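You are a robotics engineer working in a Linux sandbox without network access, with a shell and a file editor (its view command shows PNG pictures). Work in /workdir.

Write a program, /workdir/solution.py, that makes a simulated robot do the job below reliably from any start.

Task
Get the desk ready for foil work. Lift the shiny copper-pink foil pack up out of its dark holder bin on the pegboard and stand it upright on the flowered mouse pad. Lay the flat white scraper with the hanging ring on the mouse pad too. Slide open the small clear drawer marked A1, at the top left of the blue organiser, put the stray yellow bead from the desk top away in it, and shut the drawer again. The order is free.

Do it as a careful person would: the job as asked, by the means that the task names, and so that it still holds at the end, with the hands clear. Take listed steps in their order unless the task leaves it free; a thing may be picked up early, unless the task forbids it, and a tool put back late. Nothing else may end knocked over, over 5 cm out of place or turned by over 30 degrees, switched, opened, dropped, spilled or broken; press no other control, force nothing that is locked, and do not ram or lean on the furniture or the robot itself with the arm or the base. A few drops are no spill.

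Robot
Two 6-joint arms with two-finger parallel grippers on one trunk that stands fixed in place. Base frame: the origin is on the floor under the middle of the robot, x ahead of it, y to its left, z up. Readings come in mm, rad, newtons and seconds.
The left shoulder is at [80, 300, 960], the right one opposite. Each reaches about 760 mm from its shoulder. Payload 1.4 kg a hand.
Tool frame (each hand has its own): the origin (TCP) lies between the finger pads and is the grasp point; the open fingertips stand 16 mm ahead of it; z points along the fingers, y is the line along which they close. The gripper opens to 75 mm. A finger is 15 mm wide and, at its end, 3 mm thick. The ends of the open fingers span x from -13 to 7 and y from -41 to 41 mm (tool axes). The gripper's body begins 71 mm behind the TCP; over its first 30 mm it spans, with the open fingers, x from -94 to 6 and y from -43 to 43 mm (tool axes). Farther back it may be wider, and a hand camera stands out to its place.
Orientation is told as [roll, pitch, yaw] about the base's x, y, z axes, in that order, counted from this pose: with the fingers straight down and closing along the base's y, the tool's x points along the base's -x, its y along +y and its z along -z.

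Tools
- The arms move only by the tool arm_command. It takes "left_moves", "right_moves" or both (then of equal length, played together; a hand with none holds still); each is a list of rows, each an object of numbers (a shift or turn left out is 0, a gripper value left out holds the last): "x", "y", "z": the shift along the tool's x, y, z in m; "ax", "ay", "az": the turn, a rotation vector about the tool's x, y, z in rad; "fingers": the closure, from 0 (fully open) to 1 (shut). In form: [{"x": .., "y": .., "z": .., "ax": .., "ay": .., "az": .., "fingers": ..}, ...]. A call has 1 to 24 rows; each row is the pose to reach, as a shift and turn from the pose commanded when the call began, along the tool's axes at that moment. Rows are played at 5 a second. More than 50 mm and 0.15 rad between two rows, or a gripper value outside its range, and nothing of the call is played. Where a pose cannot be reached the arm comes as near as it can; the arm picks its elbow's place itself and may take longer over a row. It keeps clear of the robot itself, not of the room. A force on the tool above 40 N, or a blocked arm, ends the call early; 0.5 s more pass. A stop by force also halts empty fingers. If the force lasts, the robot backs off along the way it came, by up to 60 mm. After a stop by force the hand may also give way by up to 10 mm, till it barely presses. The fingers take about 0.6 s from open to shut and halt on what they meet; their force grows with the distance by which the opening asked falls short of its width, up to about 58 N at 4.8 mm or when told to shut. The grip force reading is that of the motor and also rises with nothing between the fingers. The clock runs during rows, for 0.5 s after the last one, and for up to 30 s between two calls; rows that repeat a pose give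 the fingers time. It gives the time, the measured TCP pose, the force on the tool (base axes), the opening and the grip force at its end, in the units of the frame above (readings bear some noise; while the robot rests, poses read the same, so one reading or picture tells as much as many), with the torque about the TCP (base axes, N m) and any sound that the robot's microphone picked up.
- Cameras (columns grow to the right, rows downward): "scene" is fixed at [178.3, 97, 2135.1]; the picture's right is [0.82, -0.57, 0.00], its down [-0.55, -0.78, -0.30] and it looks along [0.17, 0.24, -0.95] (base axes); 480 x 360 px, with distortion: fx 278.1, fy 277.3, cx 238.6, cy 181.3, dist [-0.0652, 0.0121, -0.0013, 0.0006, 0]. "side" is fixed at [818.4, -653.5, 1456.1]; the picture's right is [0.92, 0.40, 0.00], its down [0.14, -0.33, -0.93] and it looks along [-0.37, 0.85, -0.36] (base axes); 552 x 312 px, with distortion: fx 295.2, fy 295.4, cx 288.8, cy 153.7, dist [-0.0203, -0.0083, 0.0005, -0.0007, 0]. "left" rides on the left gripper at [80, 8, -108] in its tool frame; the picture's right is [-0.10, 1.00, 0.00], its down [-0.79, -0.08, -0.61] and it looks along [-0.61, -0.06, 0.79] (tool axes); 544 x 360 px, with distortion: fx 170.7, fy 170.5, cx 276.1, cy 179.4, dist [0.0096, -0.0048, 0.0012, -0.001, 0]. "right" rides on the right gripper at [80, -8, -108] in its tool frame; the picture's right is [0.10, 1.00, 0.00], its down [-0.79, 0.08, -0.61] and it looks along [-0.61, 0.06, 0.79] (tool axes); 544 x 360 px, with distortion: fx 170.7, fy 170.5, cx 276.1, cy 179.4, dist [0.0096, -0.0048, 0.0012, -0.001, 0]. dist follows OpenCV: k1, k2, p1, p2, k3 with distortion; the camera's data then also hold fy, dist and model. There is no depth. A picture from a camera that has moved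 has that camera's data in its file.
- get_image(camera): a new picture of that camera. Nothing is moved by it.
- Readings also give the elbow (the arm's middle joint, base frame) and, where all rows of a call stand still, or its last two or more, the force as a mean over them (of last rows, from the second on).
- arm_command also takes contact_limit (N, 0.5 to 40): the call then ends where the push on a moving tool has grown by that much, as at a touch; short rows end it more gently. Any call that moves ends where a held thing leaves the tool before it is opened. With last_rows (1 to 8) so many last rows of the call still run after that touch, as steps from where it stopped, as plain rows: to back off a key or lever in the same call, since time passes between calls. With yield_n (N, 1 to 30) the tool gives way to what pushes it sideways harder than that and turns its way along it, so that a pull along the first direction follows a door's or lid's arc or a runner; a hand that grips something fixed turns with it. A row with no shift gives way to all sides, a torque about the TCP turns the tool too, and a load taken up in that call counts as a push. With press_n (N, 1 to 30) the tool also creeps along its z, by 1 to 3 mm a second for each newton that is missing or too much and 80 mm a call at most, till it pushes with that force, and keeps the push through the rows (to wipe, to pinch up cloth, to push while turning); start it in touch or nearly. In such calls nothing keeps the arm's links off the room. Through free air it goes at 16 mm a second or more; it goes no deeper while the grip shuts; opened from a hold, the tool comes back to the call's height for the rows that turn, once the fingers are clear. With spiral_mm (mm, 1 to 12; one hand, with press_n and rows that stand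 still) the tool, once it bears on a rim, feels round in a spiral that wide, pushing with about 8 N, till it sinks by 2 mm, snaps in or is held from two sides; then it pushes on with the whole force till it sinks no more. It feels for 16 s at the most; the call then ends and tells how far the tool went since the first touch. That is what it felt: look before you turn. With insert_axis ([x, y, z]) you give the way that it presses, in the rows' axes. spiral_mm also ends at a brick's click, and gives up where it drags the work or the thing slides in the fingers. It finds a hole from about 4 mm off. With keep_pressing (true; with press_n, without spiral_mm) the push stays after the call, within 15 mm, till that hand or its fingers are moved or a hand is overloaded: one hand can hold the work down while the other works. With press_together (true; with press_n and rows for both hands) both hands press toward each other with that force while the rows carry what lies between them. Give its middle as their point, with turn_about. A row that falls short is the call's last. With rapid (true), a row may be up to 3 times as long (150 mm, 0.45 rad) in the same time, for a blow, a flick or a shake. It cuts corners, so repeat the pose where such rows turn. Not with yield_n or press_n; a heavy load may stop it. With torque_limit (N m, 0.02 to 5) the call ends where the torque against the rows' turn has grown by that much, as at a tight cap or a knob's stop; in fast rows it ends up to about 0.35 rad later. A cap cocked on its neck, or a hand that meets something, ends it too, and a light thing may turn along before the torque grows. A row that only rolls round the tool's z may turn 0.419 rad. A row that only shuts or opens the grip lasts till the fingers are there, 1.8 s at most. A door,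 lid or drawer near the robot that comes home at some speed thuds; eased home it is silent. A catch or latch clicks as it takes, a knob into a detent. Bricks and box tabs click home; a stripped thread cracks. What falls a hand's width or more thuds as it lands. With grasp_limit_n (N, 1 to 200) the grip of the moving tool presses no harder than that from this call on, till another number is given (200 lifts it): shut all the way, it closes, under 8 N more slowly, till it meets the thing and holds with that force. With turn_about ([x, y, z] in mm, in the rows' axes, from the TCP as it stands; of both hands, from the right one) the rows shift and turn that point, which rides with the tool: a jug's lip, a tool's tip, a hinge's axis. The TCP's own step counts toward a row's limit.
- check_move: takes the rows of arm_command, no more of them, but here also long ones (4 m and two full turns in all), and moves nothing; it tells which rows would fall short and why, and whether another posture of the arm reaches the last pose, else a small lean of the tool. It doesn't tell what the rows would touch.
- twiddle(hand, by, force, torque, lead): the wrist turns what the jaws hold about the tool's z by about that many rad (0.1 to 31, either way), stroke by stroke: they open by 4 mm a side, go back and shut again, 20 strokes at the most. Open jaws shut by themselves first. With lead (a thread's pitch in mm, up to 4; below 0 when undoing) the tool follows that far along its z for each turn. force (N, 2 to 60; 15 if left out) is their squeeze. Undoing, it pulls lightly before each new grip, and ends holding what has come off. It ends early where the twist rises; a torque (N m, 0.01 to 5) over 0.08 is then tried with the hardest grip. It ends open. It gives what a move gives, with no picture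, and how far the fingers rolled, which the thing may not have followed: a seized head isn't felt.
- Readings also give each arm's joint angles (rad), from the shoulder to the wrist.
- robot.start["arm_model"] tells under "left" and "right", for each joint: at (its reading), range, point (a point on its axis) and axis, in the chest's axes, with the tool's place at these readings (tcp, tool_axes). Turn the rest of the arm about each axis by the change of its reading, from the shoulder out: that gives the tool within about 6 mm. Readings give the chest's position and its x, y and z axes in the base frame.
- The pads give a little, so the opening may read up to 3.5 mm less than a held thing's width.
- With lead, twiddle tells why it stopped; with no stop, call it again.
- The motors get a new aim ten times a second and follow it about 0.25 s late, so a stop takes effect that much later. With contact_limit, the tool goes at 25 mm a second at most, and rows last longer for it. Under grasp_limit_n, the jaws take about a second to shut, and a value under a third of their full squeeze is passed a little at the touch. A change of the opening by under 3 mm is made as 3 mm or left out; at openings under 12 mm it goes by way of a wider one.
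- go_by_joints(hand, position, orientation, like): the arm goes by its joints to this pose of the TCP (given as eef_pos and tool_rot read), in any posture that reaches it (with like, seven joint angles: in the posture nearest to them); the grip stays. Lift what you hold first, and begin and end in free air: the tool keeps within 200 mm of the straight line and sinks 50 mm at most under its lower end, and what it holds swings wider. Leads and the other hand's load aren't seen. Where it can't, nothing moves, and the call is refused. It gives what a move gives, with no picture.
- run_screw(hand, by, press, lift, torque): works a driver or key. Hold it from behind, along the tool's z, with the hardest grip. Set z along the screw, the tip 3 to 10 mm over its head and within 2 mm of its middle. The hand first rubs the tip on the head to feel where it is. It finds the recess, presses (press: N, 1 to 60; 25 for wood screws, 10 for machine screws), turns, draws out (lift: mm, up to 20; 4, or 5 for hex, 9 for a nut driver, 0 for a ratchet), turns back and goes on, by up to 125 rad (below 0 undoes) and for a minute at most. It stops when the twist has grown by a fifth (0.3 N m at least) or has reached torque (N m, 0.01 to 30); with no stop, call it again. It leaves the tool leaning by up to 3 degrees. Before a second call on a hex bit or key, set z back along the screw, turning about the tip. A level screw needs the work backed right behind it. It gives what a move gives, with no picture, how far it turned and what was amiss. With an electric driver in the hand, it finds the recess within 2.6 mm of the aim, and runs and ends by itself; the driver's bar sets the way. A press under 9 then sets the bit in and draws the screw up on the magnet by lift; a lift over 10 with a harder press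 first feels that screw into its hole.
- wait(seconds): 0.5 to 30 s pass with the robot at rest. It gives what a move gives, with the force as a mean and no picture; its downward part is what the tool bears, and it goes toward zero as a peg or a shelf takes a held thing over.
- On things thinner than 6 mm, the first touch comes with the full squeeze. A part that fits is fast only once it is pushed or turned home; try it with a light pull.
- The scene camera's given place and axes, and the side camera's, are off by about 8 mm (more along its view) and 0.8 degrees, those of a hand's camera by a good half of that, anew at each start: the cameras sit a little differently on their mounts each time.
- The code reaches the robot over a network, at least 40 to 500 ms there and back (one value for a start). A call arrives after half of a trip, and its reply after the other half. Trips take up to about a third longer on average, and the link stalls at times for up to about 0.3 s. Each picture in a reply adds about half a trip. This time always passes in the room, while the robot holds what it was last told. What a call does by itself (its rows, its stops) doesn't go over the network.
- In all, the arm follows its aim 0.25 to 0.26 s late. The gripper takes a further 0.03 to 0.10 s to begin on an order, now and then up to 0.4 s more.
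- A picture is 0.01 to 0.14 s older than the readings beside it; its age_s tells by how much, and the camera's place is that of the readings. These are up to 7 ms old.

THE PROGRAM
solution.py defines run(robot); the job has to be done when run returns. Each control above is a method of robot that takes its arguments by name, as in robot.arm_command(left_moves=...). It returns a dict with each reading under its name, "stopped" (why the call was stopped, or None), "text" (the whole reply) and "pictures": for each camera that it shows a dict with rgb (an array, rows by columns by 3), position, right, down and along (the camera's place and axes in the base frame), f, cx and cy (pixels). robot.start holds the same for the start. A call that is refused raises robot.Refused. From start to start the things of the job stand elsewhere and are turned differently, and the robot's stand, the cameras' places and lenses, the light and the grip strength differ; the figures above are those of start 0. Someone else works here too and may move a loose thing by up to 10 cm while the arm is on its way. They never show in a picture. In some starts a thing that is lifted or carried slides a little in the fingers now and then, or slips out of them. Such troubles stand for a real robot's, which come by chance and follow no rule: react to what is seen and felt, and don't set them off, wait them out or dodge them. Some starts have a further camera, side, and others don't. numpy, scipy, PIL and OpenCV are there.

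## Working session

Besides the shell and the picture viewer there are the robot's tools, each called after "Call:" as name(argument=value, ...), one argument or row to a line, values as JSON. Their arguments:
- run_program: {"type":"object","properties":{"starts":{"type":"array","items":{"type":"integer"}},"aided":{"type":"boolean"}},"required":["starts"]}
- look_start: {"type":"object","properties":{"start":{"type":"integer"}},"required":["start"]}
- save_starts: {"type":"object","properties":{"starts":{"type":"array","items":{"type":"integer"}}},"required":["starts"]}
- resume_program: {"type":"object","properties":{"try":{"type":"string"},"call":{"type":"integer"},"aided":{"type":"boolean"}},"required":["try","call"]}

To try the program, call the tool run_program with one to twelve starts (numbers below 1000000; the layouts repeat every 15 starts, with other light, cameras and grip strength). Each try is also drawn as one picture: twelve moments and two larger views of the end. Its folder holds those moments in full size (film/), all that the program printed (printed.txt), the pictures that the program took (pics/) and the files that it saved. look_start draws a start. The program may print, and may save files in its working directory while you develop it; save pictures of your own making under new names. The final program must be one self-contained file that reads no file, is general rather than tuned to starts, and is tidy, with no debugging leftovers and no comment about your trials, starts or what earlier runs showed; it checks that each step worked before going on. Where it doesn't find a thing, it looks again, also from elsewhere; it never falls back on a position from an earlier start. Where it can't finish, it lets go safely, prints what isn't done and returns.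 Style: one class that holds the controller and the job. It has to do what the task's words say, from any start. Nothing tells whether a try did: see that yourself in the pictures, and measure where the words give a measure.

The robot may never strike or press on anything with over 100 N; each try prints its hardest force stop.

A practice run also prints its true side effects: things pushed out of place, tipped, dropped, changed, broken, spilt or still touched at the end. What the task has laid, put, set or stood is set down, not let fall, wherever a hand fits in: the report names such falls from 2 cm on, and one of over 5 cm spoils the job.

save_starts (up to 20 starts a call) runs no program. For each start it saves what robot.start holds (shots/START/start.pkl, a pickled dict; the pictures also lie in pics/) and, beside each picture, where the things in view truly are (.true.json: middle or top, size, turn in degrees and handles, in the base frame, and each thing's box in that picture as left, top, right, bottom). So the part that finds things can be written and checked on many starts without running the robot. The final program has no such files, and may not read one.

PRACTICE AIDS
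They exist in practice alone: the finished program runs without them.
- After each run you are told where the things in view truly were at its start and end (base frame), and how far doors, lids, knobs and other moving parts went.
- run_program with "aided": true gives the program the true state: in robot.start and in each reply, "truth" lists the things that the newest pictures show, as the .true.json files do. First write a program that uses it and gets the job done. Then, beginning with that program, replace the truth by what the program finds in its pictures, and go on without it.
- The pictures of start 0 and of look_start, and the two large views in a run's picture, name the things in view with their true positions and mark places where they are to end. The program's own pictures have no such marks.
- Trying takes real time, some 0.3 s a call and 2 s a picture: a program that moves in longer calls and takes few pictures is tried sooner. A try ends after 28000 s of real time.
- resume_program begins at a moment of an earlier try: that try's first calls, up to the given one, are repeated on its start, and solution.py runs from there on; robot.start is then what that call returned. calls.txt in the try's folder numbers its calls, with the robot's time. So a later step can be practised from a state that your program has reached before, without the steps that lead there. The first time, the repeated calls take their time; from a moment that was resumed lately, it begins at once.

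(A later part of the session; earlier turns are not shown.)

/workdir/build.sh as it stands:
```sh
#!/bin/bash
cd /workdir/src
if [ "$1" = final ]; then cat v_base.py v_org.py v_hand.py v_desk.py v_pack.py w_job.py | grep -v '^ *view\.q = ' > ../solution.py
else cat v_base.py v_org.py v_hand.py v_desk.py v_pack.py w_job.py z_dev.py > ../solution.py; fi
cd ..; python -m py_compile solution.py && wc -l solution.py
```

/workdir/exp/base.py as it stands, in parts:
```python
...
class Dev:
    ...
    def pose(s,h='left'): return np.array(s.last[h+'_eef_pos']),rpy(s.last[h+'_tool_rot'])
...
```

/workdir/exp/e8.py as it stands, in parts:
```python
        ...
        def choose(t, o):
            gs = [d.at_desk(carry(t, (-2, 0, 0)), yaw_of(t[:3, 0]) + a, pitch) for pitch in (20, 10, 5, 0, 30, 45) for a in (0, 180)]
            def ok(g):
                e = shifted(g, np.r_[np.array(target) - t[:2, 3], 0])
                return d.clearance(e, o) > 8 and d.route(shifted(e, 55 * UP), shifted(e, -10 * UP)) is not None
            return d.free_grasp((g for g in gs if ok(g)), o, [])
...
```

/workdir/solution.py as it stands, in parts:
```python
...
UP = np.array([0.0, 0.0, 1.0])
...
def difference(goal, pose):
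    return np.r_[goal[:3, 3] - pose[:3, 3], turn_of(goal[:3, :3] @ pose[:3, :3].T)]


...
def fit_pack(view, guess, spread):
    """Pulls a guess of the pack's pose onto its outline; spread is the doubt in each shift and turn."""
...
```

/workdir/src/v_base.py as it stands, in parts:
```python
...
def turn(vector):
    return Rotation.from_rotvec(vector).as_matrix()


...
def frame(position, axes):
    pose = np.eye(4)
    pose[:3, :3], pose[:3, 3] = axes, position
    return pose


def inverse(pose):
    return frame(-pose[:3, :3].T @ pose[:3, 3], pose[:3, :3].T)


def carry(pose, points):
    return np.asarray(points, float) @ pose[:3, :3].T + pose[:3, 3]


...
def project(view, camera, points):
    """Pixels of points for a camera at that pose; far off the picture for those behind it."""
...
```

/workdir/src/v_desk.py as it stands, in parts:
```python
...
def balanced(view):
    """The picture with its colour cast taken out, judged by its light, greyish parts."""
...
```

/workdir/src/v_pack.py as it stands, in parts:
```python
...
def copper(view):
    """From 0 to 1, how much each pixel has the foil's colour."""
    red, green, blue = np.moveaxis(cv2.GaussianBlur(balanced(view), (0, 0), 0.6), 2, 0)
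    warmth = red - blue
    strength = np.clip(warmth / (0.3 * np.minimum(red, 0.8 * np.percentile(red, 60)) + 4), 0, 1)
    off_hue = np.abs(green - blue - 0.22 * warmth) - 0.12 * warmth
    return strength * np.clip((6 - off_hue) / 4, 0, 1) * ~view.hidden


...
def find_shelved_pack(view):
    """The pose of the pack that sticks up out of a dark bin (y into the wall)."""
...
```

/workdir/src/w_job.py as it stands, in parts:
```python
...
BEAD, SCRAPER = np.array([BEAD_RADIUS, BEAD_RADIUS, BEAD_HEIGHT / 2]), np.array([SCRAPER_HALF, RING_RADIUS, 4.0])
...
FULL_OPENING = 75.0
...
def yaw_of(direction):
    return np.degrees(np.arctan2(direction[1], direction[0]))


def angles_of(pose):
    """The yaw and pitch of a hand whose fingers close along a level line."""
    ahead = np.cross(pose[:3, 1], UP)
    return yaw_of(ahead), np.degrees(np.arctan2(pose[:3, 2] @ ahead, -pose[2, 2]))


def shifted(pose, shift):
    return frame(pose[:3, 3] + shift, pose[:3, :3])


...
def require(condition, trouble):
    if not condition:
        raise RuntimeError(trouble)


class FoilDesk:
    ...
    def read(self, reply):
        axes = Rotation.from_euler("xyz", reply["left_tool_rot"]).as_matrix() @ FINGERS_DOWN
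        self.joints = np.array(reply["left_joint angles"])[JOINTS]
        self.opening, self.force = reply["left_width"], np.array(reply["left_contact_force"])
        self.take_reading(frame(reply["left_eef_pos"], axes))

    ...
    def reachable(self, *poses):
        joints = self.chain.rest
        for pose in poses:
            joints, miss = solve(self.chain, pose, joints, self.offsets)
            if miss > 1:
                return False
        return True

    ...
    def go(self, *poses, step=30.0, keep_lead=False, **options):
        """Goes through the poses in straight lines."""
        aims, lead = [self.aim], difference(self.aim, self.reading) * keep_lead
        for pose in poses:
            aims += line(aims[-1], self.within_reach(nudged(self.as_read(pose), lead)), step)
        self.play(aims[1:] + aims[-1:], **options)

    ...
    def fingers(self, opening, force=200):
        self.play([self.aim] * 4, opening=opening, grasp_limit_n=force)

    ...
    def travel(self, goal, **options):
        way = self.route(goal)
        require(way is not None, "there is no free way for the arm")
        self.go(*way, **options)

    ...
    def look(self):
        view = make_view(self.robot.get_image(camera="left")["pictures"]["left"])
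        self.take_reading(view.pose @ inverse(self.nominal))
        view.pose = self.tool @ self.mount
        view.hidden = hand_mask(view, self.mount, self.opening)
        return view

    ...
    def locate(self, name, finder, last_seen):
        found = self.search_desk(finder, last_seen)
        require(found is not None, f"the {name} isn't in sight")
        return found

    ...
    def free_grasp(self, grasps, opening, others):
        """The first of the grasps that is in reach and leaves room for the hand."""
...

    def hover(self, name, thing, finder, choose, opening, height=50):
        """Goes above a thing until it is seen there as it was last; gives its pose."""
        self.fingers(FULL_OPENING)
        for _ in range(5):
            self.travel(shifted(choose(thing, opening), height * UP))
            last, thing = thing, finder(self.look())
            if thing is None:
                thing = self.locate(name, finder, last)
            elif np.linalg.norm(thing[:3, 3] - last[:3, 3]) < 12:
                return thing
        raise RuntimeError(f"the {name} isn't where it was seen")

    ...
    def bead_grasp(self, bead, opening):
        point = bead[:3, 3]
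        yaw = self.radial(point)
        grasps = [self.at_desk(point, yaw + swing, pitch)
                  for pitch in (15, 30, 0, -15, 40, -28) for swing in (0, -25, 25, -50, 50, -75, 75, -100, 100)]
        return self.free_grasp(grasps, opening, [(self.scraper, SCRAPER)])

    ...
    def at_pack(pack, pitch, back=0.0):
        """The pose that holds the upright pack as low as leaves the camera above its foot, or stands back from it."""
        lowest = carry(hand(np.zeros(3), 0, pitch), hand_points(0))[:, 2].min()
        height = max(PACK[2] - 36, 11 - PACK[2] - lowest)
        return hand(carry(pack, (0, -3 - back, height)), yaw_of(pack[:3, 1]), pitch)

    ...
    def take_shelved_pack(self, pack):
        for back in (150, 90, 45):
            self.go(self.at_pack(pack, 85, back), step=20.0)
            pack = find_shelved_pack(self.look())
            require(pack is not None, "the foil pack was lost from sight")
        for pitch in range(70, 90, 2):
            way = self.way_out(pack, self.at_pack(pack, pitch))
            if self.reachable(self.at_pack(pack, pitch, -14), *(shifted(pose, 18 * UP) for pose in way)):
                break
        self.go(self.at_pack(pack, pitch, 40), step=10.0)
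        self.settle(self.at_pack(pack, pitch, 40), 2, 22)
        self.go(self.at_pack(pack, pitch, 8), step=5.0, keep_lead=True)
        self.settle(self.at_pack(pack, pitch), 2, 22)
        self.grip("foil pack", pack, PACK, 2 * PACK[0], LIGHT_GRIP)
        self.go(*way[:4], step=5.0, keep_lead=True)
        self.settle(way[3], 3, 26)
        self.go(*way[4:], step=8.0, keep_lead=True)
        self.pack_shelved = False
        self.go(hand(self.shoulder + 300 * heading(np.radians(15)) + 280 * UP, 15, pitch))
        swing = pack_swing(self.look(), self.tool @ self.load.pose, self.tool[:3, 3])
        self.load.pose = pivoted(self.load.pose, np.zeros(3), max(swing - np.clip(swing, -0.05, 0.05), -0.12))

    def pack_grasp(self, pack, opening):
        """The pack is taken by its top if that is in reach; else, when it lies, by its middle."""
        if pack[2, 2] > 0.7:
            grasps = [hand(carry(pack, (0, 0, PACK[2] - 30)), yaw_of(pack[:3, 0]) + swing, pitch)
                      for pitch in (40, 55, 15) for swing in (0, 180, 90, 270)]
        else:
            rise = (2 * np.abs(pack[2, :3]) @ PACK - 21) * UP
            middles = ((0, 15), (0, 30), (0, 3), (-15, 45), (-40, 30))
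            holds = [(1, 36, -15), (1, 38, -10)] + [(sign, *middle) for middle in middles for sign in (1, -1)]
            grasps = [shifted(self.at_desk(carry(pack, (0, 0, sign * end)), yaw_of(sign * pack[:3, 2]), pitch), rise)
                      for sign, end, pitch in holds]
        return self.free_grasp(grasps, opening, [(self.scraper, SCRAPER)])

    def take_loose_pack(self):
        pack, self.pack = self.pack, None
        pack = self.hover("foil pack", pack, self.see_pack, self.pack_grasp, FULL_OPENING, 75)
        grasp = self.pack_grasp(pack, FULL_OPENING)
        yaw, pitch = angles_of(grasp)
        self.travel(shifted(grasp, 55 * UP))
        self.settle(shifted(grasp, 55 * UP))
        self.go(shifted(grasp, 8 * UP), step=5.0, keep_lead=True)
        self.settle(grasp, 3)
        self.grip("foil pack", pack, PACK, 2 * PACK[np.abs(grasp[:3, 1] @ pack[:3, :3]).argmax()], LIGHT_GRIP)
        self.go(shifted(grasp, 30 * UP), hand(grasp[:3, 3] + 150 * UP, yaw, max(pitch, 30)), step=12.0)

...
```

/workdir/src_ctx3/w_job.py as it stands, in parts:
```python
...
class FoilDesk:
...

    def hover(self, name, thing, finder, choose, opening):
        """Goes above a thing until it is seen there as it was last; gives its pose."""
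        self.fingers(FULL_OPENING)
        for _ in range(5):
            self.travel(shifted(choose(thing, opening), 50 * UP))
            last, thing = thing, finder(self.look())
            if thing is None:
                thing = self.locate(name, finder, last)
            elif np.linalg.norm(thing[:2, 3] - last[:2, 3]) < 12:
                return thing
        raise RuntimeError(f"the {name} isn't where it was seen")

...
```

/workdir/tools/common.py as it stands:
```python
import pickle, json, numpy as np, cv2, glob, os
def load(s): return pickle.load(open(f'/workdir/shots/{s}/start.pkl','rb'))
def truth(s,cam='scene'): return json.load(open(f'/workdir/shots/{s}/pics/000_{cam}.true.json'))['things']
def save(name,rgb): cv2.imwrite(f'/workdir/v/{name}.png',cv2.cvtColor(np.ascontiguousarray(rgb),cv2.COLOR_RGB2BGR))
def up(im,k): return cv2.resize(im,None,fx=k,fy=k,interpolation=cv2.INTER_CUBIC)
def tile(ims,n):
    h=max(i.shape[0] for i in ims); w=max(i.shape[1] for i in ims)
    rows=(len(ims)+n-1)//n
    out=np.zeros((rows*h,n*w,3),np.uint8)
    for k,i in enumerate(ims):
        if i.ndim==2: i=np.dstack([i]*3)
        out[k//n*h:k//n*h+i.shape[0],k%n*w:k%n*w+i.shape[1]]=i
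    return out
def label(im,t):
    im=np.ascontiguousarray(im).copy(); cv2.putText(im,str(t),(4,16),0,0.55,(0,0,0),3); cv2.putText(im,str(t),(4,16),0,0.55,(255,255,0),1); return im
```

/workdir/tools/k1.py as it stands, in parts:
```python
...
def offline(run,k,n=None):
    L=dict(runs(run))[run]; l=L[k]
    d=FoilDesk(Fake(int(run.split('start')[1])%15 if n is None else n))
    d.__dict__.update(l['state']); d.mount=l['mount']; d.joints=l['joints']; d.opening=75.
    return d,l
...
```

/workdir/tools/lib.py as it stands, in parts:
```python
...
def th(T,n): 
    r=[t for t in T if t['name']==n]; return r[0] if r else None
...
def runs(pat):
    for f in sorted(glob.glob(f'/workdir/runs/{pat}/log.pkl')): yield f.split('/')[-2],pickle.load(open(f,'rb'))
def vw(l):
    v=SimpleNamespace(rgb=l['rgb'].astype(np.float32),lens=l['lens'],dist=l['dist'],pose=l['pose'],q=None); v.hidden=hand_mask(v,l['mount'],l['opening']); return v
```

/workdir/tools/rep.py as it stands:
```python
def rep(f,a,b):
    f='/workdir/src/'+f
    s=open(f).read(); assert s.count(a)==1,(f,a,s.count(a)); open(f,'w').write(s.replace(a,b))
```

View /workdir/v/a.png

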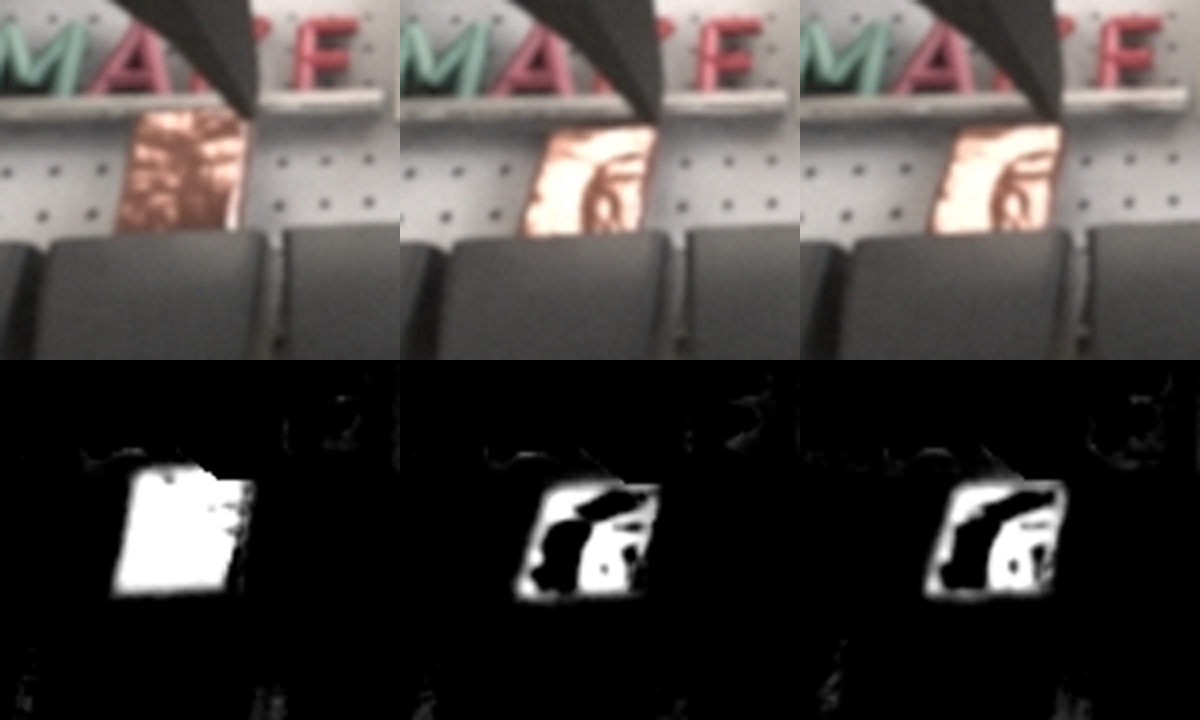

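```bash
cd /workdir/tools && cat > k6.py <<'E'
from lib import *
import sys
def cases():
    if os.path.exists('/tmp/shelfviews.pkl'): return pickle.load(open('/tmp/shelfviews.pkl','rb'))
    out=[]
    for name,L in runs('0[0-9][0-9]_*'):
        if not isinstance(L[0],dict) or 'state' not in L[0] or 'rgb' not in L[0]: continue
        n=0
        for k,l in enumerate(L):
            if l['state'].get('load') is None and l['tool'][2,3]>1120 and abs(angles_of(l['tool'])[1]-85)<8 and ('shelved' in l['tag'] or 'stand_pack' in l['tag'] or 'pack' in l['tag']):
                out.append((name,k,l,th(l['truth'] or [],'foil flake pack')))
    pickle.dump(out,open('/tmp/shelfviews.pkl','wb')); return out
if __name__=='__main__':
    C=cases(); print(len(C)); R={}
    for name,k,l,t in C:
        v=vw(l); p=find_shelved_pack(v); R.setdefault(name,[]).append((k,p,v.pose[:3,3],t))
    for name,r in R.items():
        ref=next((np.array(t['centre']) for k,p,c,t in r if t),None)
        if ref is None: ref=next((p[:3,3] for k,p,c,t in r[::-1] if p is not None),None)
        if ref is None: print(name,'none',len(r)); continue
        print(name[:3]+'/'+name[9:],'T' if r[0][3] else '', ' '.join('--' if p is None else f'{np.linalg.norm(p[:3,3]-c)-np.linalg.norm((t["centre"] if t else ref)-c):.0f}' for k,p,c,t in r[:9]),end=' | ')
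E
python k6.py; grep -n "def balanced" -A8 ../src/v_*.py; python - <<'E'
from lib import *
l=dict(runs('027_start8'))['027_start8'][17]; v=vw(l); c=project(v,v.pose,np.array([320,658,1280.])).astype(int)
print(l['rgb'][c[1],c[0]-22:c[0]+22:2].T); print(balanced(v)[c[1],c[0]-22:c[0]+22:2].T.round().astype(int))
E
```

```text
341
005/0 T 16 -12 -12 -10 -7 -6 -4 -- -- | 006/13 T -4 -1 -7 -7 -5 -5 -3 -- -- | 006/3 T 13 13 2 3 9 -- -- -- | 006/5 T 4 -6 -4 -2 -1 0 2 2 2 | 011/1 T 50 7 8 9 | 011/5 T 10 -6 -5 -3 | 012/11 T 22 -2 -1 -0 | 012/12 T 23 17 6 6 | 012/2 T 21 2 2 3 | 012/6 T 32 1 -1 -1 | 012/7 T 31 -8 -8 -6 | 012/9 T -0 1 2 2 | 013/10 T 4 2 3 | 013/14 T 6 8 10 | 013/16 T 6 6 8 | 013/18 T 4 5 5 | 013/4 T 15 14 14 | 013/8 T -2 -2 1 | 014/100 T 13 6 5 4 | 014/101 T 15 -2 -0 1 | 014/102 T 18 3 4 7 | 014/103 T 10 -10 -9 -8 | 014/105 T 4 -10 -9 -7 | 014/106 T 43 3 4 6 | 014/107 T 20 5 6 6 | 014/108 T 15 18 2 3 | 014/109 T 29 18 6 8 | 014/110 T 16 -3 -2 -1 | 014/111 T 17 -6 -5 -3 | 015/102 T 17 3 4 6 | 015/104 T 33 12 10 10 | 015/110 T 7 -3 -2 -2 | 015/111 T 19 -5 -5 -3 | 016/200  18 -4 -1 0 | 016/201  10 -2 -2 0 | 016/202  42 -1 -1 0 | 016/203  38 -3 -2 0 | 016/204  3 1 -0 0 | 016/205  12 11 -2 0 | 016/206  0 -1 -1 0 | 016/207  17 -3 -3 0 | 016/208  6 0 0 0 | 016/209  25 -1 -2 0 | 016/210  19 -3 -2 0 | 016/211  50 -2 -1 0 | 018/203 T 42 -2 -0 1 | 018/205 T 17 5 2 4 | 018/208 T 0 -8 -7 -7 | 018/209 T 14 11 10 10 | 019/0 T -5 -12 -12 -11 | 019/12 T 17 16 2 4 | 019/5 T 15 -6 -4 -2 | 020/1 T 35 7 8 9 | 020/8 T 57 -1 -1 1 | 021/8 T 57 -1 -2 1 | 022/8 T 51 -1 -1 2 | 023/0 T 10 -13 -12 -10 | 023/11 T 11 0 0 0 | 023/3 T 22 1 8 2 | 023/7 T 28 -6 -6 -4 | 024/300  4 -4 -2 0 | 024/301  30 -0 -0 0 | 024/302  18 -2 -2 0 | 024/303  16 -4 -2 0 | 024/304  29 -1 -1 0 | 024/305  26 -3 -2 0 | 024/306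  14 2 -1 0 | 024/307  33 -2 -2 0 | 025/200  25 -3 -1 0 | 025/202  34 -3 -2 0 | 025/204  12 -2 -1 0 | 026/200  17 -3 -1 0 | 026/202  41 -2 -1 0 | 027/0 T 15 -13 -12 -9 12 -13 -12 -9 | 027/11 T 18 -1 -1 0 | 027/3 T 14 13 1 3 | 027/5 T 19 -5 -4 -2 | 027/7 T 25 -7 -6 -5 | 027/8 T 50 -2 -2 2 291 301 300 295 | ../src/v_desk.py:20:def balanced(view):
../src/v_desk.py-21-    """The picture with its colour cast taken out, judged by its light, greyish parts."""
../src/v_desk.py-22-    pixels = view.rgb[::4, ::4].reshape(-1, 3)
../src/v_desk.py-23-    top = pixels.max(1)
../src/v_desk.py-24-    grey = pixels[(np.ptp(pixels, axis=1) < 0.2 * top) & (top > 90) & (top < 245)]
../src/v_desk.py-25-    cast = np.median(grey / grey.mean(1, keepdims=True), 0) if len(grey) > 200 else np.ones(3)
../src/v_desk.py-26-    return (view.rgb / cast).astype(np.float32)
../src/v_desk.py-27-
../src/v_desk.py-28-
[[146 137 158 148 146 145 240 247 223 231 236 250 255 255 255 255 255 249 201 132 134 141]
 [141 131 153 139 127 113 205 218 187 191 196 218 239 245 242 243 239 214 163 108 125 134]
 [140 131 153 139 124 105 192 200 169 174 178 201 220 227 226 228 221 195 148 101 121 130]]
[[139 131 151 141 139 138 229 235 213 220 225 238 243 243 243 243 243 237 192 126 128 134]
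 [140 130 152 138 126 112 204 216 186 190 195 216 237 243 240 241 237 212 162 107 124 133]
 [148 139 162 147 131 111 203 212 179 184 189 213 233 241 239 242 234 207 157 107 128 138]]
```

```bash
cd /workdir/tools && python - <<'E'
from rep import rep
rep('v_pack.py','''    """From 0 to 1, how much each pixel has the foil's colour."""''','''    """From 0 to 1, how much each pixel has the foil's colour, or is a glare amid that colour."""''')
rep('v_pack.py','''    return strength * np.clip((6 - off_hue) / 4, 0, 1) * ~view.hidden
''','''    foil = strength * np.clip((6 - off_hue) / 4, 0, 1) * ~view.hidden
    glare = (cv2.dilate(view.rgb[..., 0], np.ones((3, 3))) > 245) & ~view.hidden
    return np.maximum(foil, glare * cv2.morphologyEx(foil, cv2.MORPH_CLOSE, np.ones((21, 21))))
''')
E
python k6.py
```

```text
341
005/0 T 13 -12 -12 -10 -7 -6 -4 -- -- | 006/13 T -4 -1 -7 -7 -5 -5 -3 -- -- | 006/3 T 11 2 2 4 9 -- -- -- | 006/5 T 4 -6 -4 -1 -1 0 2 2 2 | 011/1 T 49 7 8 9 | 011/5 T 10 -6 -5 -3 | 012/11 T 22 -2 -1 -0 | 012/12 T 19 6 7 7 | 012/2 T 21 2 2 3 | 012/6 T 31 1 -2 -1 | 012/7 T 29 -8 -8 -5 | 012/9 T -0 1 2 2 | 013/10 T 4 2 3 | 013/14 T 6 9 10 | 013/16 T 6 6 8 | 013/18 T 4 5 5 | 013/4 T 15 14 14 | 013/8 T -2 -2 1 | 014/100 T 12 5 5 4 | 014/101 T 16 -2 0 1 | 014/102 T 18 4 5 5 | 014/103 T 9 -10 -9 -8 | 014/105 T 7 -10 -9 -7 | 014/106 T 34 3 4 6 | 014/107 T 20 5 6 6 | 014/108 T 16 13 3 4 | 014/109 T 27 6 7 8 | 014/110 T 16 -3 -2 -1 | 014/111 T 17 -6 -5 -3 | 015/102 T 17 3 4 6 | 015/104 T 34 12 10 10 | 015/110 T 7 -3 -2 -2 | 015/111 T 19 -5 -5 -3 | 016/200  18 -3 -1 0 | 016/201  10 -2 -2 0 | 016/202  42 -1 -1 0 | 016/203  10 -3 -2 0 | 016/204  3 0 -0 0 | 016/205  12 9 -2 0 | 016/206  2 -0 -1 0 | 016/207  17 -2 -3 0 | 016/208  6 0 -0 0 | 016/209  25 -1 -2 0 | 016/210  20 -2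 -2 0 | 016/211  47 -4 -2 0 | 018/203 T 31 -2 -1 1 | 018/205 T 17 5 2 4 | 018/208 T 0 -8 -7 -7 | 018/209 T 14 11 10 10 | 019/0 T -5 -13 -12 -11 | 019/12 T 11 4 2 4 | 019/5 T 15 -6 -4 -2 | 020/1 T 36 7 8 9 | 020/8 T 58 -1 -1 1 | 021/8 T 59 -1 -2 2 | 022/8 T 52 -1 -0 2 | 023/0 T 11 -12 -12 -10 | 023/11 T 10 0 0 0 | 023/3 T 19 1 1 4 | 023/7 T 29 -6 -6 -4 | 024/300  4 -4 -2 0 | 024/301  28 -0 -0 0 | 024/302  18 -1 -2 0 | 024/303  16 -4 -2 0 | 024/304  27 -1 -1 0 | 024/305  25 -3 -2 0 | 024/306  13 2 -1 0 | 024/307  -8 -3 -3 0 | 025/200  24 -3 -1 0 | 025/202  34 -3 -2 0 | 025/204  12 -2 -1 0 | 026/200  16 -3 -2 0 | 026/202  41 -2 -1 0 | 027/0 T 17 -13 -11 -9 13 -13 -12 -9 | 027/11 T 18 -0 -1 0 | 027/3 T 14 4 2 3 | 027/5 T 19 -5 -3 -2 | 027/7 T 25 -7 -6 -5 | 027/8 T 48 -2 -2 2 9 10 12 11 | 
```

```bash
cd /workdir/tools && python - <<'E'
from rep import rep
rep('w_job.py','''        for back in (150, 90, 45):
            self.go(self.at_pack(pack, 85, back), step=20.0)
            pack = find_shelved_pack(self.look())
            require(pack is not None, "the foil pack was lost from sight")
''','''        for _ in range(8):
            back = max(45, 0.7 * np.linalg.norm(difference(self.at_pack(pack, 85), self.tool)[:3]) - 25)
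            self.go(self.at_pack(pack, 85, back), step=20.0)
            pack = find_shelved_pack(self.look())
            require(pack is not None, "the foil pack was lost from sight")
            if back == 45:
                break
''')
rep('w_job.py','''        pack, self.pack = self.pack, None
        pack = self.hover("foil pack", pack, self.see_pack, self.pack_grasp, FULL_OPENING, 75)
        grasp = self.pack_grasp(pack, FULL_OPENING)
''','''        self.fingers(FULL_OPENING)
        pack, self.pack = self.locate("foil pack", self.see_pack, self.pack), None
        self.travel(shifted(self.pack_grasp(pack), 75 * UP))
        seen = fit_pack(self.look(), pack, np.array([8, 8, 2, 0.01, 0.01, 0.08]))
        pack = pack if seen is None else seen
        grasp = self.pack_grasp(pack)
''')
rep('w_job.py','def pack_grasp(self, pack, opening):','def pack_grasp(self, pack):')
rep('w_job.py','return self.free_grasp(grasps, opening, [(self.scraper, SCRAPER)])','return self.free_grasp(grasps, FULL_OPENING, [(self.scraper, SCRAPER)])')
rep('w_job.py','def hover(self, name, thing, finder, choose, opening, height=50):','def hover(self, name, thing, finder, choose, opening):')
rep('w_job.py','self.travel(shifted(choose(thing, opening), height * UP))','self.travel(shifted(choose(thing, opening), 50 * UP))')
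E
cd .. && ./build.sh && cat exp/e11.py >> solution.py && cd tools && timeout 500 python k3.py fresh | tr '|' '\n' | grep -c . ; timeout 400 python k3.py | tr '|' '\n' | grep "MISS\|WRONG" | tr '\n' '|'
```

```text
1639 solution.py
70
 013/10:17 z750 r573 q0.28 e156 MISS | 013/10:18 z750 r396 q0.28 e181 MISS | 013/10:19 z750 r388 q0.43 e61 MISS | 013/10:21 z750 r499 q0.44 e31 MISS | 013/18:15 z750 r511 q0.27 e24 MISS | 013/18:16 z750 r409 q0.5 e8 MISS | 013/18:17 z750 r537 q0.19 e732 MISS | 013/18:18 z750 r326 q0.66 e40 WRONG | 013/18:19 z750 r364 q0.26 e277 MISS | 013/4:17 z750 r486 q0.7 e27 WRONG | 013/8:25 z747 r342 q0.61 e77 WRONG | 027/11:18 z747 r198 q0.43 e5 MISS | 027/11:20 z747 r193 q0.34 e3 MISS | 027/3:16 z749 r458 q0.3 e25 MISS | 027/3:18 z749 r533 q0.44 e10 MISS | 027/3:19 z749 r488 q0.23 e84 MISS | 027/3:24 z747 r209 q0.87 e50 WRONG | 027/3:25 z747 r233 q0.45 e50 MISS | 027/3:47 z747 r205 q0.89 e50 WRONG | 027/3:59 z747 r171 q0.69 e29 WRONG |Traceback (most recent call last):
  File "<stdin>", line 25, in <module>
  File "/workdir/tools/rep.py", line 3, in rep
    s=open(f).read(); assert s.count(a)==1,(f,a,s.count(a)); open(f,'w').write(s.replace(a,b))
                             ^^^^^^^^^^^^^
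AssertionError: ('/workdir/src/w_job.py', 'return self.free_grasp(grasps, opening, [(self.scraper, SCRAPER)])', 2)
```

Call:
run_program(
  starts=[3,11,8],
  aided=true,
)

```text
start 3: the program ran to its end; ended at 97 s after 78 calls; force stops 0; side effects: foil pack tipped; foil pack was dropped, not set down; foil flake pack was let fall 16 cm into its place; picture: runs/028_start3/film.png
truly, at the start (base frame, mm): foil flake pack middle [391.0, 588.0, 1244.0], turned -45.0 degrees; mouse pad middle [447.0, -127.0, 736.0], turned -131.0 degrees; scraper middle [432.0, 150.0, 739.0], turned -45.0 degrees; bead organiser drawer middle [660.0, 212.0, 907.0], slid to 0.0 (shut 0.0, open 101.0); chunky bead middle [412.0, 45.0, 743.0], turned -148.0 degrees; bead organiser top row first drawer top [661.0, 213.0, 897.0], turned -61.0 degrees; two-way radio volume knob middle [563.0, 372.0, 883.0], turned to 0.0 degrees (shut 0.0, open 120.0); two-way radio middle [506.0, 438.0, 872.0], turned -49.0 degrees; two-way radio talk button middle [488.0, 459.0, 837.0], slid to -0.0 (shut 0.0, open 3.0); two-way radio middle [555.0, 382.0, 872.0], turned -49.0 degrees; two-way radio volume knob middle [465.0, 485.0, 883.0], turned to 0.0 degrees (shut 0.0, open 120.0); two-way radio talk button middle [585.0, 347.0, 837.0], slid to -0.0 (shut 0.0, open 3.0); two-way radio middle [457.0, 495.0, 872.0], turned -49.0 degrees; radio charger middle [530.0, 410.0, 757.0], turned -49.0 degrees; two-way radio middle [604.0, 326.0, 872.0], turned -49.0 degrees; two-way radio talk button middle [438.0, 516.0, 837.0], slid to -0.0 (shut 0.0, open 3.0)
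truly, at the end (base frame, mm): foil flake pack middle [427.0, -61.0, 750.0], turned 171.0 degrees; mouse pad middle [447.0, -127.0, 736.0], turned -131.0 degrees; scraper middle [432.0, 150.0, 739.0], turned -45.0 degrees; bead organiser drawer middle [660.0, 212.0, 907.0], slid to 0.0 (shut 0.0, open 101.0); chunky bead middle [412.0, 45.0, 743.0], turned -148.0 degrees; bead organiser top row first drawer top [661.0, 213.0, 897.0], turned -61.0 degrees; spray glue can middle [686.0, -396.0, 870.0], turned -45.0 degrees; hand cream tube middle [624.0, 189.0, 1000.0], turned -61.0 degrees; hand gel bottle middle [693.0, 61.0, 1003.0], turned -45.0 degrees; bead tube middle [678.0, 142.0, 857.0], turned 30.0 degrees; bead tube middle [641.0, 209.0, 857.0], turned 30.0 degrees; bead organiser drawer middle [697.0, 146.0, 907.0], slid to 0.0 (shut 0.0, open 101.0); bead tube middle [678.0, 142.0, 808.0], turned 28.0 degrees; bead tube middle [641.0, 209.0, 808.0], turned 30.0 degrees; bead organiser drawer middle [697.0, 146.0, 858.0], slid to 0.0 (shut 0.0, open 101.0); bead organiser drawer middle [660.0, 212.0, 858.0], slid to 0.0 (shut 0.0, open 101.0)
truly, parts that move: bead organiser drawer slides from 0 (shut) to 101 (open) mm: 0 at the start, 0 to 0 on the way, 0 at the end; two-way radio volume knob turns from 0 (shut) to 120 (open) degrees: 0 at the start, 0 to 0 on the way, 0 at the end; two-way radio talk button slides from 0 (shut) to 3 (open) mm: -0 at the start, -0 to -0 on the way, -0 at the end; two-way radio volume knob turns from 0 (shut) to 120 (open) degrees: 0 at the start, 0 to 0 on the way, 0 at the end; two-way radio volume knob turns from 0 (shut) to 120 (open) degrees: 0 at the start, 0 to 0 on the way, 0 at the end; vinyl plotter go button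 slides from 0 (shut) to 3 (open) mm: -0 at the start, -0 to -0 on the way, -0 at the end; two-way radio volume knob turns from 0 (shut) to 120 (open) degrees: 0 at the start, 0 to 0 on the way, 0 at the end; vinyl plotter load button slides from 0 (shut) to 3 (open) mm: -0 at the start, -0 to -0 on the way, -0 at the end
dropped [406.2   5.8 966.3]
stand_pack: the pack slipped out of the fingers
    ~~~~^^
  File "solution.py", line 1499, in stand_pack
    self.take_loose_pack()
    ~~~~~~~~~~~~~~~~~~~~^^
  File "solution.py", line 1451, in take_loose_pack
    self.travel(shifted(self.pack_grasp(pack), 75 * UP))
                        ~~~~~~~~~~~~~~~^^^^^^
  File "solution.py", line 1446, in pack_grasp
    return self.free_grasp(grasps, opening, [(self.scraper, SCRAPER)])
                                   ^^^^^^^
NameError: name 'opening' is not defined. Did you mean: 'self.opening'?

start 11: the program ran to its end; ended at 98 s after 72 calls; force stops 0; side effects: foil pack tipped; foil pack was dropped, not set down; foil flake pack was let fall 19 cm into its place; picture: runs/028_start11/film.png
truly, at the start (base frame, mm): foil flake pack middle [356.0, 623.0, 1244.0], turned -45.0 degrees; mouse pad middle [494.0, -151.0, 736.0], turned 65.0 degrees; scraper middle [397.0, 185.0, 739.0], turned -45.0 degrees; bead organiser drawer middle [625.0, 248.0, 907.0], slid to 0.0 (shut 0.0, open 101.0); chunky bead middle [301.0, -45.0, 743.0], turned -176.0 degrees; two-way radio middle [519.0, 418.0, 872.0], turned -49.0 degrees; two-way radio volume knob middle [479.0, 464.0, 883.0], turned to 0.0 degrees (shut 0.0, open 120.0); two-way radio middle [568.0, 361.0, 872.0], turned -49.0 degrees; two-way radio middle [471.0, 473.0, 872.0], turned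 -49.0 degrees; two-way radio talk button middle [452.0, 495.0, 837.0], slid to -0.0 (shut 0.0, open 3.0); radio charger middle [495.0, 445.0, 757.0], turned -49.0 degrees; two-way radio volume knob middle [430.0, 520.0, 883.0], turned to 0.0 degrees (shut 0.0, open 120.0); bead organiser drawer middle [625.0, 248.0, 858.0], slid to 0.0 (shut 0.0, open 101.0); hand cream tube middle [589.0, 225.0, 1000.0], turned -61.0 degrees; two-way radio middle [421.0, 530.0, 872.0], turned -49.0 degrees; bead organiser drawer middle [625.0, 248.0, 809.0], slid to 0.0 (shut 0.0, open 101.0)
truly, at the end (base frame, mm): foil flake pack middle [489.0, 173.0, 747.0], turned -22.0 degrees; mouse pad middle [494.0, -151.0, 736.0], turned 65.0 degrees; scraper middle [397.0, 185.0, 739.0], turned -45.0 degrees; bead organiser drawer middle [625.0, 248.0, 907.0], slid to 0.0 (shut 0.0, open 101.0); chunky bead middle [301.0, -45.0, 743.0], turned -176.0 degrees; hand cream tube middle [589.0, 225.0, 1000.0], turned -61.0 degrees; two-way radio volume knob middle [577.0, 351.0, 883.0], turned to 0.0 degrees (shut 0.0, open 120.0); bead organiser drawer middle [625.0, 248.0, 858.0], slid to 0.0 (shut 0.0, open 101.0); two-way radio volume knob middle [528.0, 408.0, 883.0], turned to 0.0 degrees (shut 0.0, open 120.0); spray glue can middle [651.0, -361.0, 870.0], turned -45.0 degrees; two-way radio talk button middle [550.0, 382.0, 837.0], slid to -0.0 (shut 0.0, open 3.0); bead organiser drawer middle [662.0, 181.0, 907.0], slid to 0.0 (shut 0.0, open 101.0); two-way radio middle [568.0, 361.0, 872.0], turned -49.0 degrees; bead organiser drawer middle [625.0, 248.0, 809.0], slid to 0.0 (shut 0.0, open 101.0); hand gel bottle middle [657.0, 97.0, 1003.0], turned -45.0 degrees; bead organiser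 drawer middle [662.0, 181.0, 858.0], slid to 0.0 (shut 0.0, open 101.0)
truly, parts that move: bead organiser drawer slides from 0 (shut) to 101 (open) mm: 0 at the start, 0 to 0 on the way, 0 at the end; two-way radio volume knob turns from 0 (shut) to 120 (open) degrees: 0 at the start, 0 to 0 on the way, 0 at the end; two-way radio talk button slides from 0 (shut) to 3 (open) mm: -0 at the start, -0 to -0 on the way, -0 at the end; two-way radio volume knob turns from 0 (shut) to 120 (open) degrees: 0 at the start, 0 to 0 on the way, 0 at the end; two-way radio volume knob turns from 0 (shut) to 120 (open) degrees: 0 at the start, 0 to 0 on the way, 0 at the end; two-way radio volume knob turns from 0 (shut) to 120 (open) degrees: 0 at the start, 0 to 0 on the way, 0 at the end; two-way radio volume knob turns from 0 (shut) to 120 (open) degrees: 0 at the start, 0 to 0 on the way, 0 at the end
dropped [443.9  42.7 992.8]
stand_pack: the pack slipped out of the fingers
    ~~~~^^
  File "solution.py", line 1499, in stand_pack
    self.take_loose_pack()
    ~~~~~~~~~~~~~~~~~~~~^^
  File "solution.py", line 1451, in take_loose_pack
    self.travel(shifted(self.pack_grasp(pack), 75 * UP))
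                        ~~~~~~~~~~~~~~~^^^^^^
  File "solution.py", line 1446, in pack_grasp
    return self.free_grasp(grasps, opening, [(self.scraper, SCRAPER)])
                                   ^^^^^^^
NameError: name 'opening' is not defined. Did you mean: 'self.opening'?

start 8: the program ran to its end; ended at 143 s after 107 calls; force stops 0; side effects: none; picture: runs/028_start8/film.png
truly, at the start (base frame, mm): foil flake pack middle [320.0, 658.0, 1244.0], turned -45.0 degrees; mouse pad middle [460.0, -26.0, 736.0], turned 154.0 degrees; scraper middle [362.0, 220.0, 739.0], turned -45.0 degrees; bead organiser drawer middle [589.0, 283.0, 907.0], slid to 0.0 (shut 0.0, open 101.0); chunky bead middle [249.0, 71.0, 743.0], turned 7.0 degrees; spray glue can middle [615.0, -325.0, 870.0], turned -45.0 degrees; two-way radio volume knob middle [444.0, 499.0, 883.0], turned to 0.0 degrees (shut 0.0, open 120.0); two-way radio middle [484.0, 453.0, 872.0], turned -49.0 degrees; two-way radio middle [533.0, 396.0, 872.0], turned -49.0 degrees; two-way radio middle [435.0, 509.0, 872.0], turned -49.0 degrees; two-way radio talk button middle [417.0, 530.0, 837.0], slid to -0.0 (shut 0.0, open 3.0); two-way radio volume knob middle [395.0, 556.0, 883.0], turned to 0.0 degrees (shut 0.0, open 120.0); radio charger middle [460.0, 481.0, 757.0], turned -49.0 degrees; hand cream tube middle [554.0, 260.0, 1000.0], turned -61.0 degrees; bead organiser drawer middle [589.0, 283.0, 858.0], slid to 0.0 (shut 0.0, open 101.0); sealed snap tub middle [661.0, -400.0, 834.0], turned -48.0 degrees
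truly, at the end (base frame, mm): foil flake pack middle [504.0, -51.0, 803.0], turned -130.0 degrees; mouse pad middle [460.0, -26.0, 736.0], turned 154.0 degrees; scraper middle [362.0, 220.0, 739.0], turned -45.0 degrees; bead organiser drawer middle [589.0, 283.0, 907.0], slid to 0.0 (shut 0.0, open 101.0); chunky bead middle [249.0, 71.0, 743.0], turned 7.0 degrees; spray glue can middle [615.0, -325.0, 870.0], turned -45.0 degrees; hand cream tube middle [554.0, 260.0, 1000.0], turned -61.0 degrees; sealed snap tub middle [661.0, -400.0, 834.0], turned -48.0 degrees; two-way radio volume knob middle [492.0, 443.0, 883.0], turned to 0.0 degrees (shut 0.0, open 120.0); two-way radio volume knob middle [542.0, 386.0, 883.0], turned to 0.0 degrees (shut 0.0, open 120.0); sealed snap tub middle [661.0, -400.0, 768.0], turned -43.0 degrees; bead organiser drawer middle [589.0, 283.0, 858.0], slid to 0.0 (shut 0.0, open 101.0); two-way radio talk button middle [515.0, 417.0, 837.0], slid to -0.0 (shut 0.0, open 3.0); two-way radio volume knob middle [444.0, 499.0, 883.0], turned to 0.0 degrees (shut 0.0, open 120.0); two-way radio talk button middle [466.0, 474.0, 837.0], slid to -0.0 (shut 0.0, open 3.0); two-way radio middle [533.0, 396.0, 872.0], turned -49.0 degrees
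truly, parts that move: bead organiser drawer slides from 0 (shut) to 101 (open) mm: 0 at the start, 0 to 0 on the way, 0 at the end; two-way radio volume knob turns from 0 (shut) to 120 (open) degrees: 0 at the start, 0 to 0 on the way, 0 at the end; two-way radio talk button slides from 0 (shut) to 3 (open) mm: -0 at the start, -0 to -0 on the way, -0 at the end; two-way radio volume knob turns from 0 (shut) to 120 (open) degrees: 0 at the start, 0 to 0 on the way, 0 at the end; two-way radio volume knob turns from 0 (shut) to 120 (open) degrees: 0 at the start, 0 to 0 on the way, 0 at the end; two-way radio volume knob turns from 0 (shut) to 120 (open) degrees: 0 at the start, 0 to 0 on the way, 0 at the end; two-way radio volume knob turns from 0 (shut) to 120 (open) degrees: 0 at the start, 0 to 0 on the way, 0 at the end; pliers moving handle turns from 0 (shut) to 35 (open) degrees: -0 at the start, -0 to -0 on the way, -0 at the end
dropped [ 301.3  639.8 1326.3]
stand_pack: the pack slipped out of the fingers
bin 70 True
[([504.0, -51.0, 803.0], 0)]
```

```bash
cd /workdir/tools && python - <<'E'
from rep import rep
rep('w_job.py','''                      for sign, end, pitch in holds]
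        return self.free_grasp(grasps, opening, [(self.scraper, SCRAPER)])''','''                      for sign, end, pitch in holds]
        return self.free_grasp(grasps, FULL_OPENING, [(self.scraper, SCRAPER)])''') if 0 else None
s=open('/workdir/src/w_job.py').read()
print(s.count('return self.free_grasp(grasps, opening, [(self.scraper, SCRAPER)])'))
rep('w_job.py','''holds]
        return self.free_grasp(grasps, opening, ''','''holds]
        return self.free_grasp(grasps, FULL_OPENING, ''')
rep('w_job.py','def hover(self, name, thing, finder, choose, opening, height=50):','def hover(self, name, thing, finder, choose, opening):')
rep('w_job.py','self.travel(shifted(choose(thing, opening), height * UP))','self.travel(shifted(choose(thing, opening), 50 * UP))')
E
cd .. && ./build.sh && cat exp/e11.py >> solution.py; python - <<'E'
import ast,builtins
src=open('/workdir/solution.py').read(); t=ast.parse(src)
import symtable
st=symtable.symtable(src,'s','exec'); top={s.get_name() for s in st.get_symbols() if s.is_assigned() or s.is_imported() or s.is_namespace()}
def walk(x):
    for s in x.get_symbols():
        if s.is_global() and s.is_referenced() and s.get_name() not in top and not hasattr(builtins,s.get_name()): print('undefined',x.get_name(),s.get_name())
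    for c in x.get_children(): walk(c)
walk(st); print('ok')
E
```

```text
2
1639 solution.py
ok
```

Call:
run_program(
  starts=[3,11],
  aided=true,
)

```text
start 3: the program ran to its end; ended at 201 s after 160 calls; force stops 0; side effects: none; picture: runs/029_start3/film.png
truly, at the start (base frame, mm): foil flake pack middle [391.0, 588.0, 1244.0], turned -45.0 degrees; mouse pad middle [447.0, -127.0, 736.0], turned -131.0 degrees; scraper middle [432.0, 150.0, 739.0], turned -45.0 degrees; bead organiser drawer middle [660.0, 212.0, 907.0], slid to 0.0 (shut 0.0, open 101.0); chunky bead middle [412.0, 45.0, 743.0], turned -148.0 degrees; bead organiser top row first drawer top [661.0, 213.0, 897.0], turned -61.0 degrees; two-way radio volume knob middle [563.0, 372.0, 883.0], turned to 0.0 degrees (shut 0.0, open 120.0); two-way radio middle [506.0, 438.0, 872.0], turned -49.0 degrees; two-way radio talk button middle [488.0, 459.0, 837.0], slid to -0.0 (shut 0.0, open 3.0); two-way radio middle [555.0, 382.0, 872.0], turned -49.0 degrees; two-way radio volume knob middle [465.0, 485.0, 883.0], turned to 0.0 degrees (shut 0.0, open 120.0); two-way radio talk button middle [585.0, 347.0, 837.0], slid to -0.0 (shut 0.0, open 3.0); two-way radio middle [457.0, 495.0, 872.0], turned -49.0 degrees; radio charger middle [530.0, 410.0, 757.0], turned -49.0 degrees; two-way radio middle [604.0, 326.0, 872.0], turned -49.0 degrees; two-way radio talk button middle [438.0, 516.0, 837.0], slid to -0.0 (shut 0.0, open 3.0)
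truly, at the end (base frame, mm): foil flake pack middle [434.0, -152.0, 803.0], turned 40.0 degrees; mouse pad middle [447.0, -127.0, 736.0], turned -131.0 degrees; scraper middle [432.0, 150.0, 739.0], turned -45.0 degrees; bead organiser drawer middle [660.0, 212.0, 907.0], slid to 0.0 (shut 0.0, open 101.0); chunky bead middle [412.0, 45.0, 743.0], turned -148.0 degrees; bead organiser top row first drawer top [661.0, 213.0, 897.0], turned -61.0 degrees; two-way radio volume knob middle [515.0, 428.0, 883.0], turned to 0.0 degrees (shut 0.0, open 120.0); spray glue can middle [686.0, -396.0, 870.0], turned -45.0 degrees; two-way radio volume knob middle [563.0, 372.0, 883.0], turned to 0.0 degrees (shut 0.0, open 120.0); two-way radio volume knob middle [465.0, 485.0, 883.0], turned to 0.0 degrees (shut 0.0, open 120.0); two-way radio talk button middle [536.0, 403.0, 837.0], slid to -0.0 (shut 0.0, open 3.0); two-way radio talk button middle [488.0, 459.0, 837.0], slid to -0.0 (shut 0.0, open 3.0); two-way radio middle [506.0, 438.0, 872.0], turned -49.0 degrees; hand cream tube middle [624.0, 189.0, 1000.0], turned -61.0 degrees; two-way radio middle [555.0, 382.0, 872.0], turned -49.0 degrees; two-way radio talk button middle [585.0, 347.0, 837.0], slid to -0.0 (shut 0.0, open 3.0)
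truly, parts that move: bead organiser drawer slides from 0 (shut) to 101 (open) mm: 0 at the start, 0 to 0 on the way, 0 at the end; two-way radio volume knob turns from 0 (shut) to 120 (open) degrees: 0 at the start, 0 to 0 on the way, 0 at the end; two-way radio talk button slides from 0 (shut) to 3 (open) mm: -0 at the start, -0 to -0 on the way, -0 at the end; two-way radio volume knob turns from 0 (shut) to 120 (open) degrees: 0 at the start, 0 to 0 on the way, 0 at the end; two-way radio volume knob turns from 0 (shut) to 120 (open) degrees: 0 at the start, 0 to 0 on the way, 0 at the end; vinyl plotter go button slides from 0 (shut) to 3 (open) mm: -0 at the start, -0 to -0 on the way, -0 at the end; two-way radio volume knob turns from 0 (shut) to 120 (open) degrees: 0 at the start, 0 to 0 on the way, 0 at the end; vinyl plotter load button slides from 0 (shut) to 3 (open) mm: -0 at the start, -0 to -0 on the way, -0 at the end
dropped [407.7   5.2 965.4]
stand_pack: the pack slipped out of the fingers
low 960 True
[([434.0, -152.0, 803.0], 0)]

start 11: the program ran to its end; ended at 184 s after 126 calls; force stops 0; side effects: foil pack tipped; foil pack was dropped, not set down; foil flake pack was let fall 19 cm into its place; picture: runs/029_start11/film.png
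truly, at the start (base frame, mm): foil flake pack middle [356.0, 623.0, 1244.0], turned -45.0 degrees; mouse pad middle [494.0, -151.0, 736.0], turned 65.0 degrees; scraper middle [397.0, 185.0, 739.0], turned -45.0 degrees; bead organiser drawer middle [625.0, 248.0, 907.0], slid to 0.0 (shut 0.0, open 101.0); chunky bead middle [301.0, -45.0, 743.0], turned -176.0 degrees; two-way radio middle [519.0, 418.0, 872.0], turned -49.0 degrees; two-way radio volume knob middle [479.0, 464.0, 883.0], turned to 0.0 degrees (shut 0.0, open 120.0); two-way radio middle [568.0, 361.0, 872.0], turned -49.0 degrees; two-way radio middle [471.0, 473.0, 872.0], turned -49.0 degrees; two-way radio talk button middle [452.0, 495.0, 837.0], slid to -0.0 (shut 0.0, open 3.0); radio charger middle [495.0, 445.0, 757.0], turned -49.0 degrees; two-way radio volume knob middle [430.0, 520.0, 883.0], turned to 0.0 degrees (shut 0.0, open 120.0); bead organiser drawer middle [625.0, 248.0, 858.0], slid to 0.0 (shut 0.0, open 101.0); hand cream tube middle [589.0, 225.0, 1000.0], turned -61.0 degrees; two-way radio middle [421.0, 530.0, 872.0], turned -49.0 degrees; bead organiser drawer middle [625.0, 248.0, 809.0], slid to 0.0 (shut 0.0, open 101.0)
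truly, at the end (base frame, mm): foil flake pack middle [468.0, 238.0, 752.0], turned -5.0 degrees; mouse pad middle [494.0, -151.0, 736.0], turned 65.0 degrees; scraper middle [397.0, 185.0, 739.0], turned -45.0 degrees; bead organiser drawer middle [625.0, 248.0, 907.0], slid to 0.0 (shut 0.0, open 101.0); chunky bead middle [301.0, -45.0, 743.0], turned -176.0 degrees; spray glue can middle [651.0, -361.0, 870.0], turned -45.0 degrees; hand cream tube middle [589.0, 225.0, 1000.0], turned -61.0 degrees; two-way radio volume knob middle [528.0, 408.0, 883.0], turned to 0.0 degrees (shut 0.0, open 120.0); two-way radio volume knob middle [479.0, 464.0, 883.0], turned to 0.0 degrees (shut 0.0, open 120.0); two-way radio talk button middle [501.0, 439.0, 837.0], slid to -0.0 (shut 0.0, open 3.0); two-way radio talk button middle [550.0, 382.0, 837.0], slid to -0.0 (shut 0.0, open 3.0); two-way radio volume knob middle [430.0, 520.0, 883.0], turned to 0.0 degrees (shut 0.0, open 120.0); two-way radio middle [519.0, 418.0, 872.0], turned -49.0 degrees; two-way radio talk button middle [452.0, 495.0, 837.0], slid to -0.0 (shut 0.0, open 3.0); two-way radio middle [471.0, 473.0, 872.0], turned -49.0 degrees; sealed snap tub middle [697.0, -435.0, 834.0], turned -48.0 degrees
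truly, parts that move: bead organiser drawer slides from 0 (shut) to 101 (open) mm: 0 at the start, 0 to 0 on the way, 0 at the end; two-way radio volume knob turns from 0 (shut) to 120 (open) degrees: 0 at the start, 0 to 0 on the way, 0 at the end; two-way radio talk button slides from 0 (shut) to 3 (open) mm: -0 at the start, -0 to -0 on the way, -0 at the end; two-way radio volume knob turns from 0 (shut) to 120 (open) degrees: 0 at the start, 0 to 0 on the way, 0 at the end; two-way radio volume knob turns from 0 (shut) to 120 (open) degrees: 0 at the start, 0 to 0 on the way, 0 at the end; two-way radio volume knob turns from 0 (shut) to 120 (open) degrees: 0 at the start, 0 to 0 on the way, 0 at the end; two-way radio volume knob turns from 0 (shut) to 120 (open) degrees: 0 at the start, 0 to 0 on the way, 0 at the end
dropped [438.8  38.1 999.9]
stand_pack: the pack slipped out of the fingers
stand_pack: there is no room to grasp
stand_pack: there is no room to grasp
stand_pack: there is no room to grasp
stand_pack: there is no room to grasp
low 1000 False
[([468.0, 238.0, 752.0], 90)]
```

```bash
cd /workdir/tools && cat > k7.py <<'E'
from k1 import *
run='029_start11'; L=dict(runs(run))[run]
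k=max(i for i,l in enumerate(L) if l['state']['pack'] is not None); d,l=offline(run,k); p=d.pack; d.pack=None
print(p, carry(inverse(d.organiser),p[:3,3]), yaw_of(d.organiser[:3,1]))
for sc in (d.scraper,None):
    d.scraper=sc
    try: g=d.pack_grasp(p); print('ok',g[:3,3],angles_of(g))
    except RuntimeError as e: print(e)
d.route=lambda g,*f: [g] if d.reachable(g,*f) else None
xs=np.arange(200,680,60); print('    ',' '.join(f'{x:3d}' for x in xs))
for y in np.arange(380,-330,-70):
    r=[]
    for x in xs:
        n=0
        if carry(inverse(d.organiser),[x,y,740])[1]>-20: r.append('  #'); continue
        for a in np.arange(6)*np.pi/6:
            q=frame((x,y,d.desk+14),turn(a*UP)@turn([np.pi/2,0,0]))
            try: d.pack_grasp(q); n+=1
            except RuntimeError: pass
        r.append(f'{n:3d}')
    print(f'{y:4d}',' '.join(r),flush=True)
E
timeout 550 python k7.py
```

```text
[[  1.   -0.    0.  466.9]
 [ -0.   -0.    1.  236. ]
 [  0.   -1.   -0.  745.6]
 [  0.    0.    0.    1. ]] [ -30.4  -72.7 -192. ] 28.516365007195247
there is no room to grasp
there is no room to grasp
     200 260 320 380 440 500 560 620
 380   0   2   3   3   0   #   #   #
 310   4   4   6   5   3   #   #   #
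 240   5   6   6   6   5   1   #   #
 170   5   6   6   6   6   4   0   #
 100   5   6   6   6   6   4   2   #
  30   5   6   6   6   6   6   3   0
 -40   4   6   6   6   6   5   3   1
-110   3   5   6   6   5   4   3   1
-180   2   4   4   4   3   2   0   0
-250   0   0   0   0   0   0   0   0
-320   0   0   0   0   0   0   0   0
```

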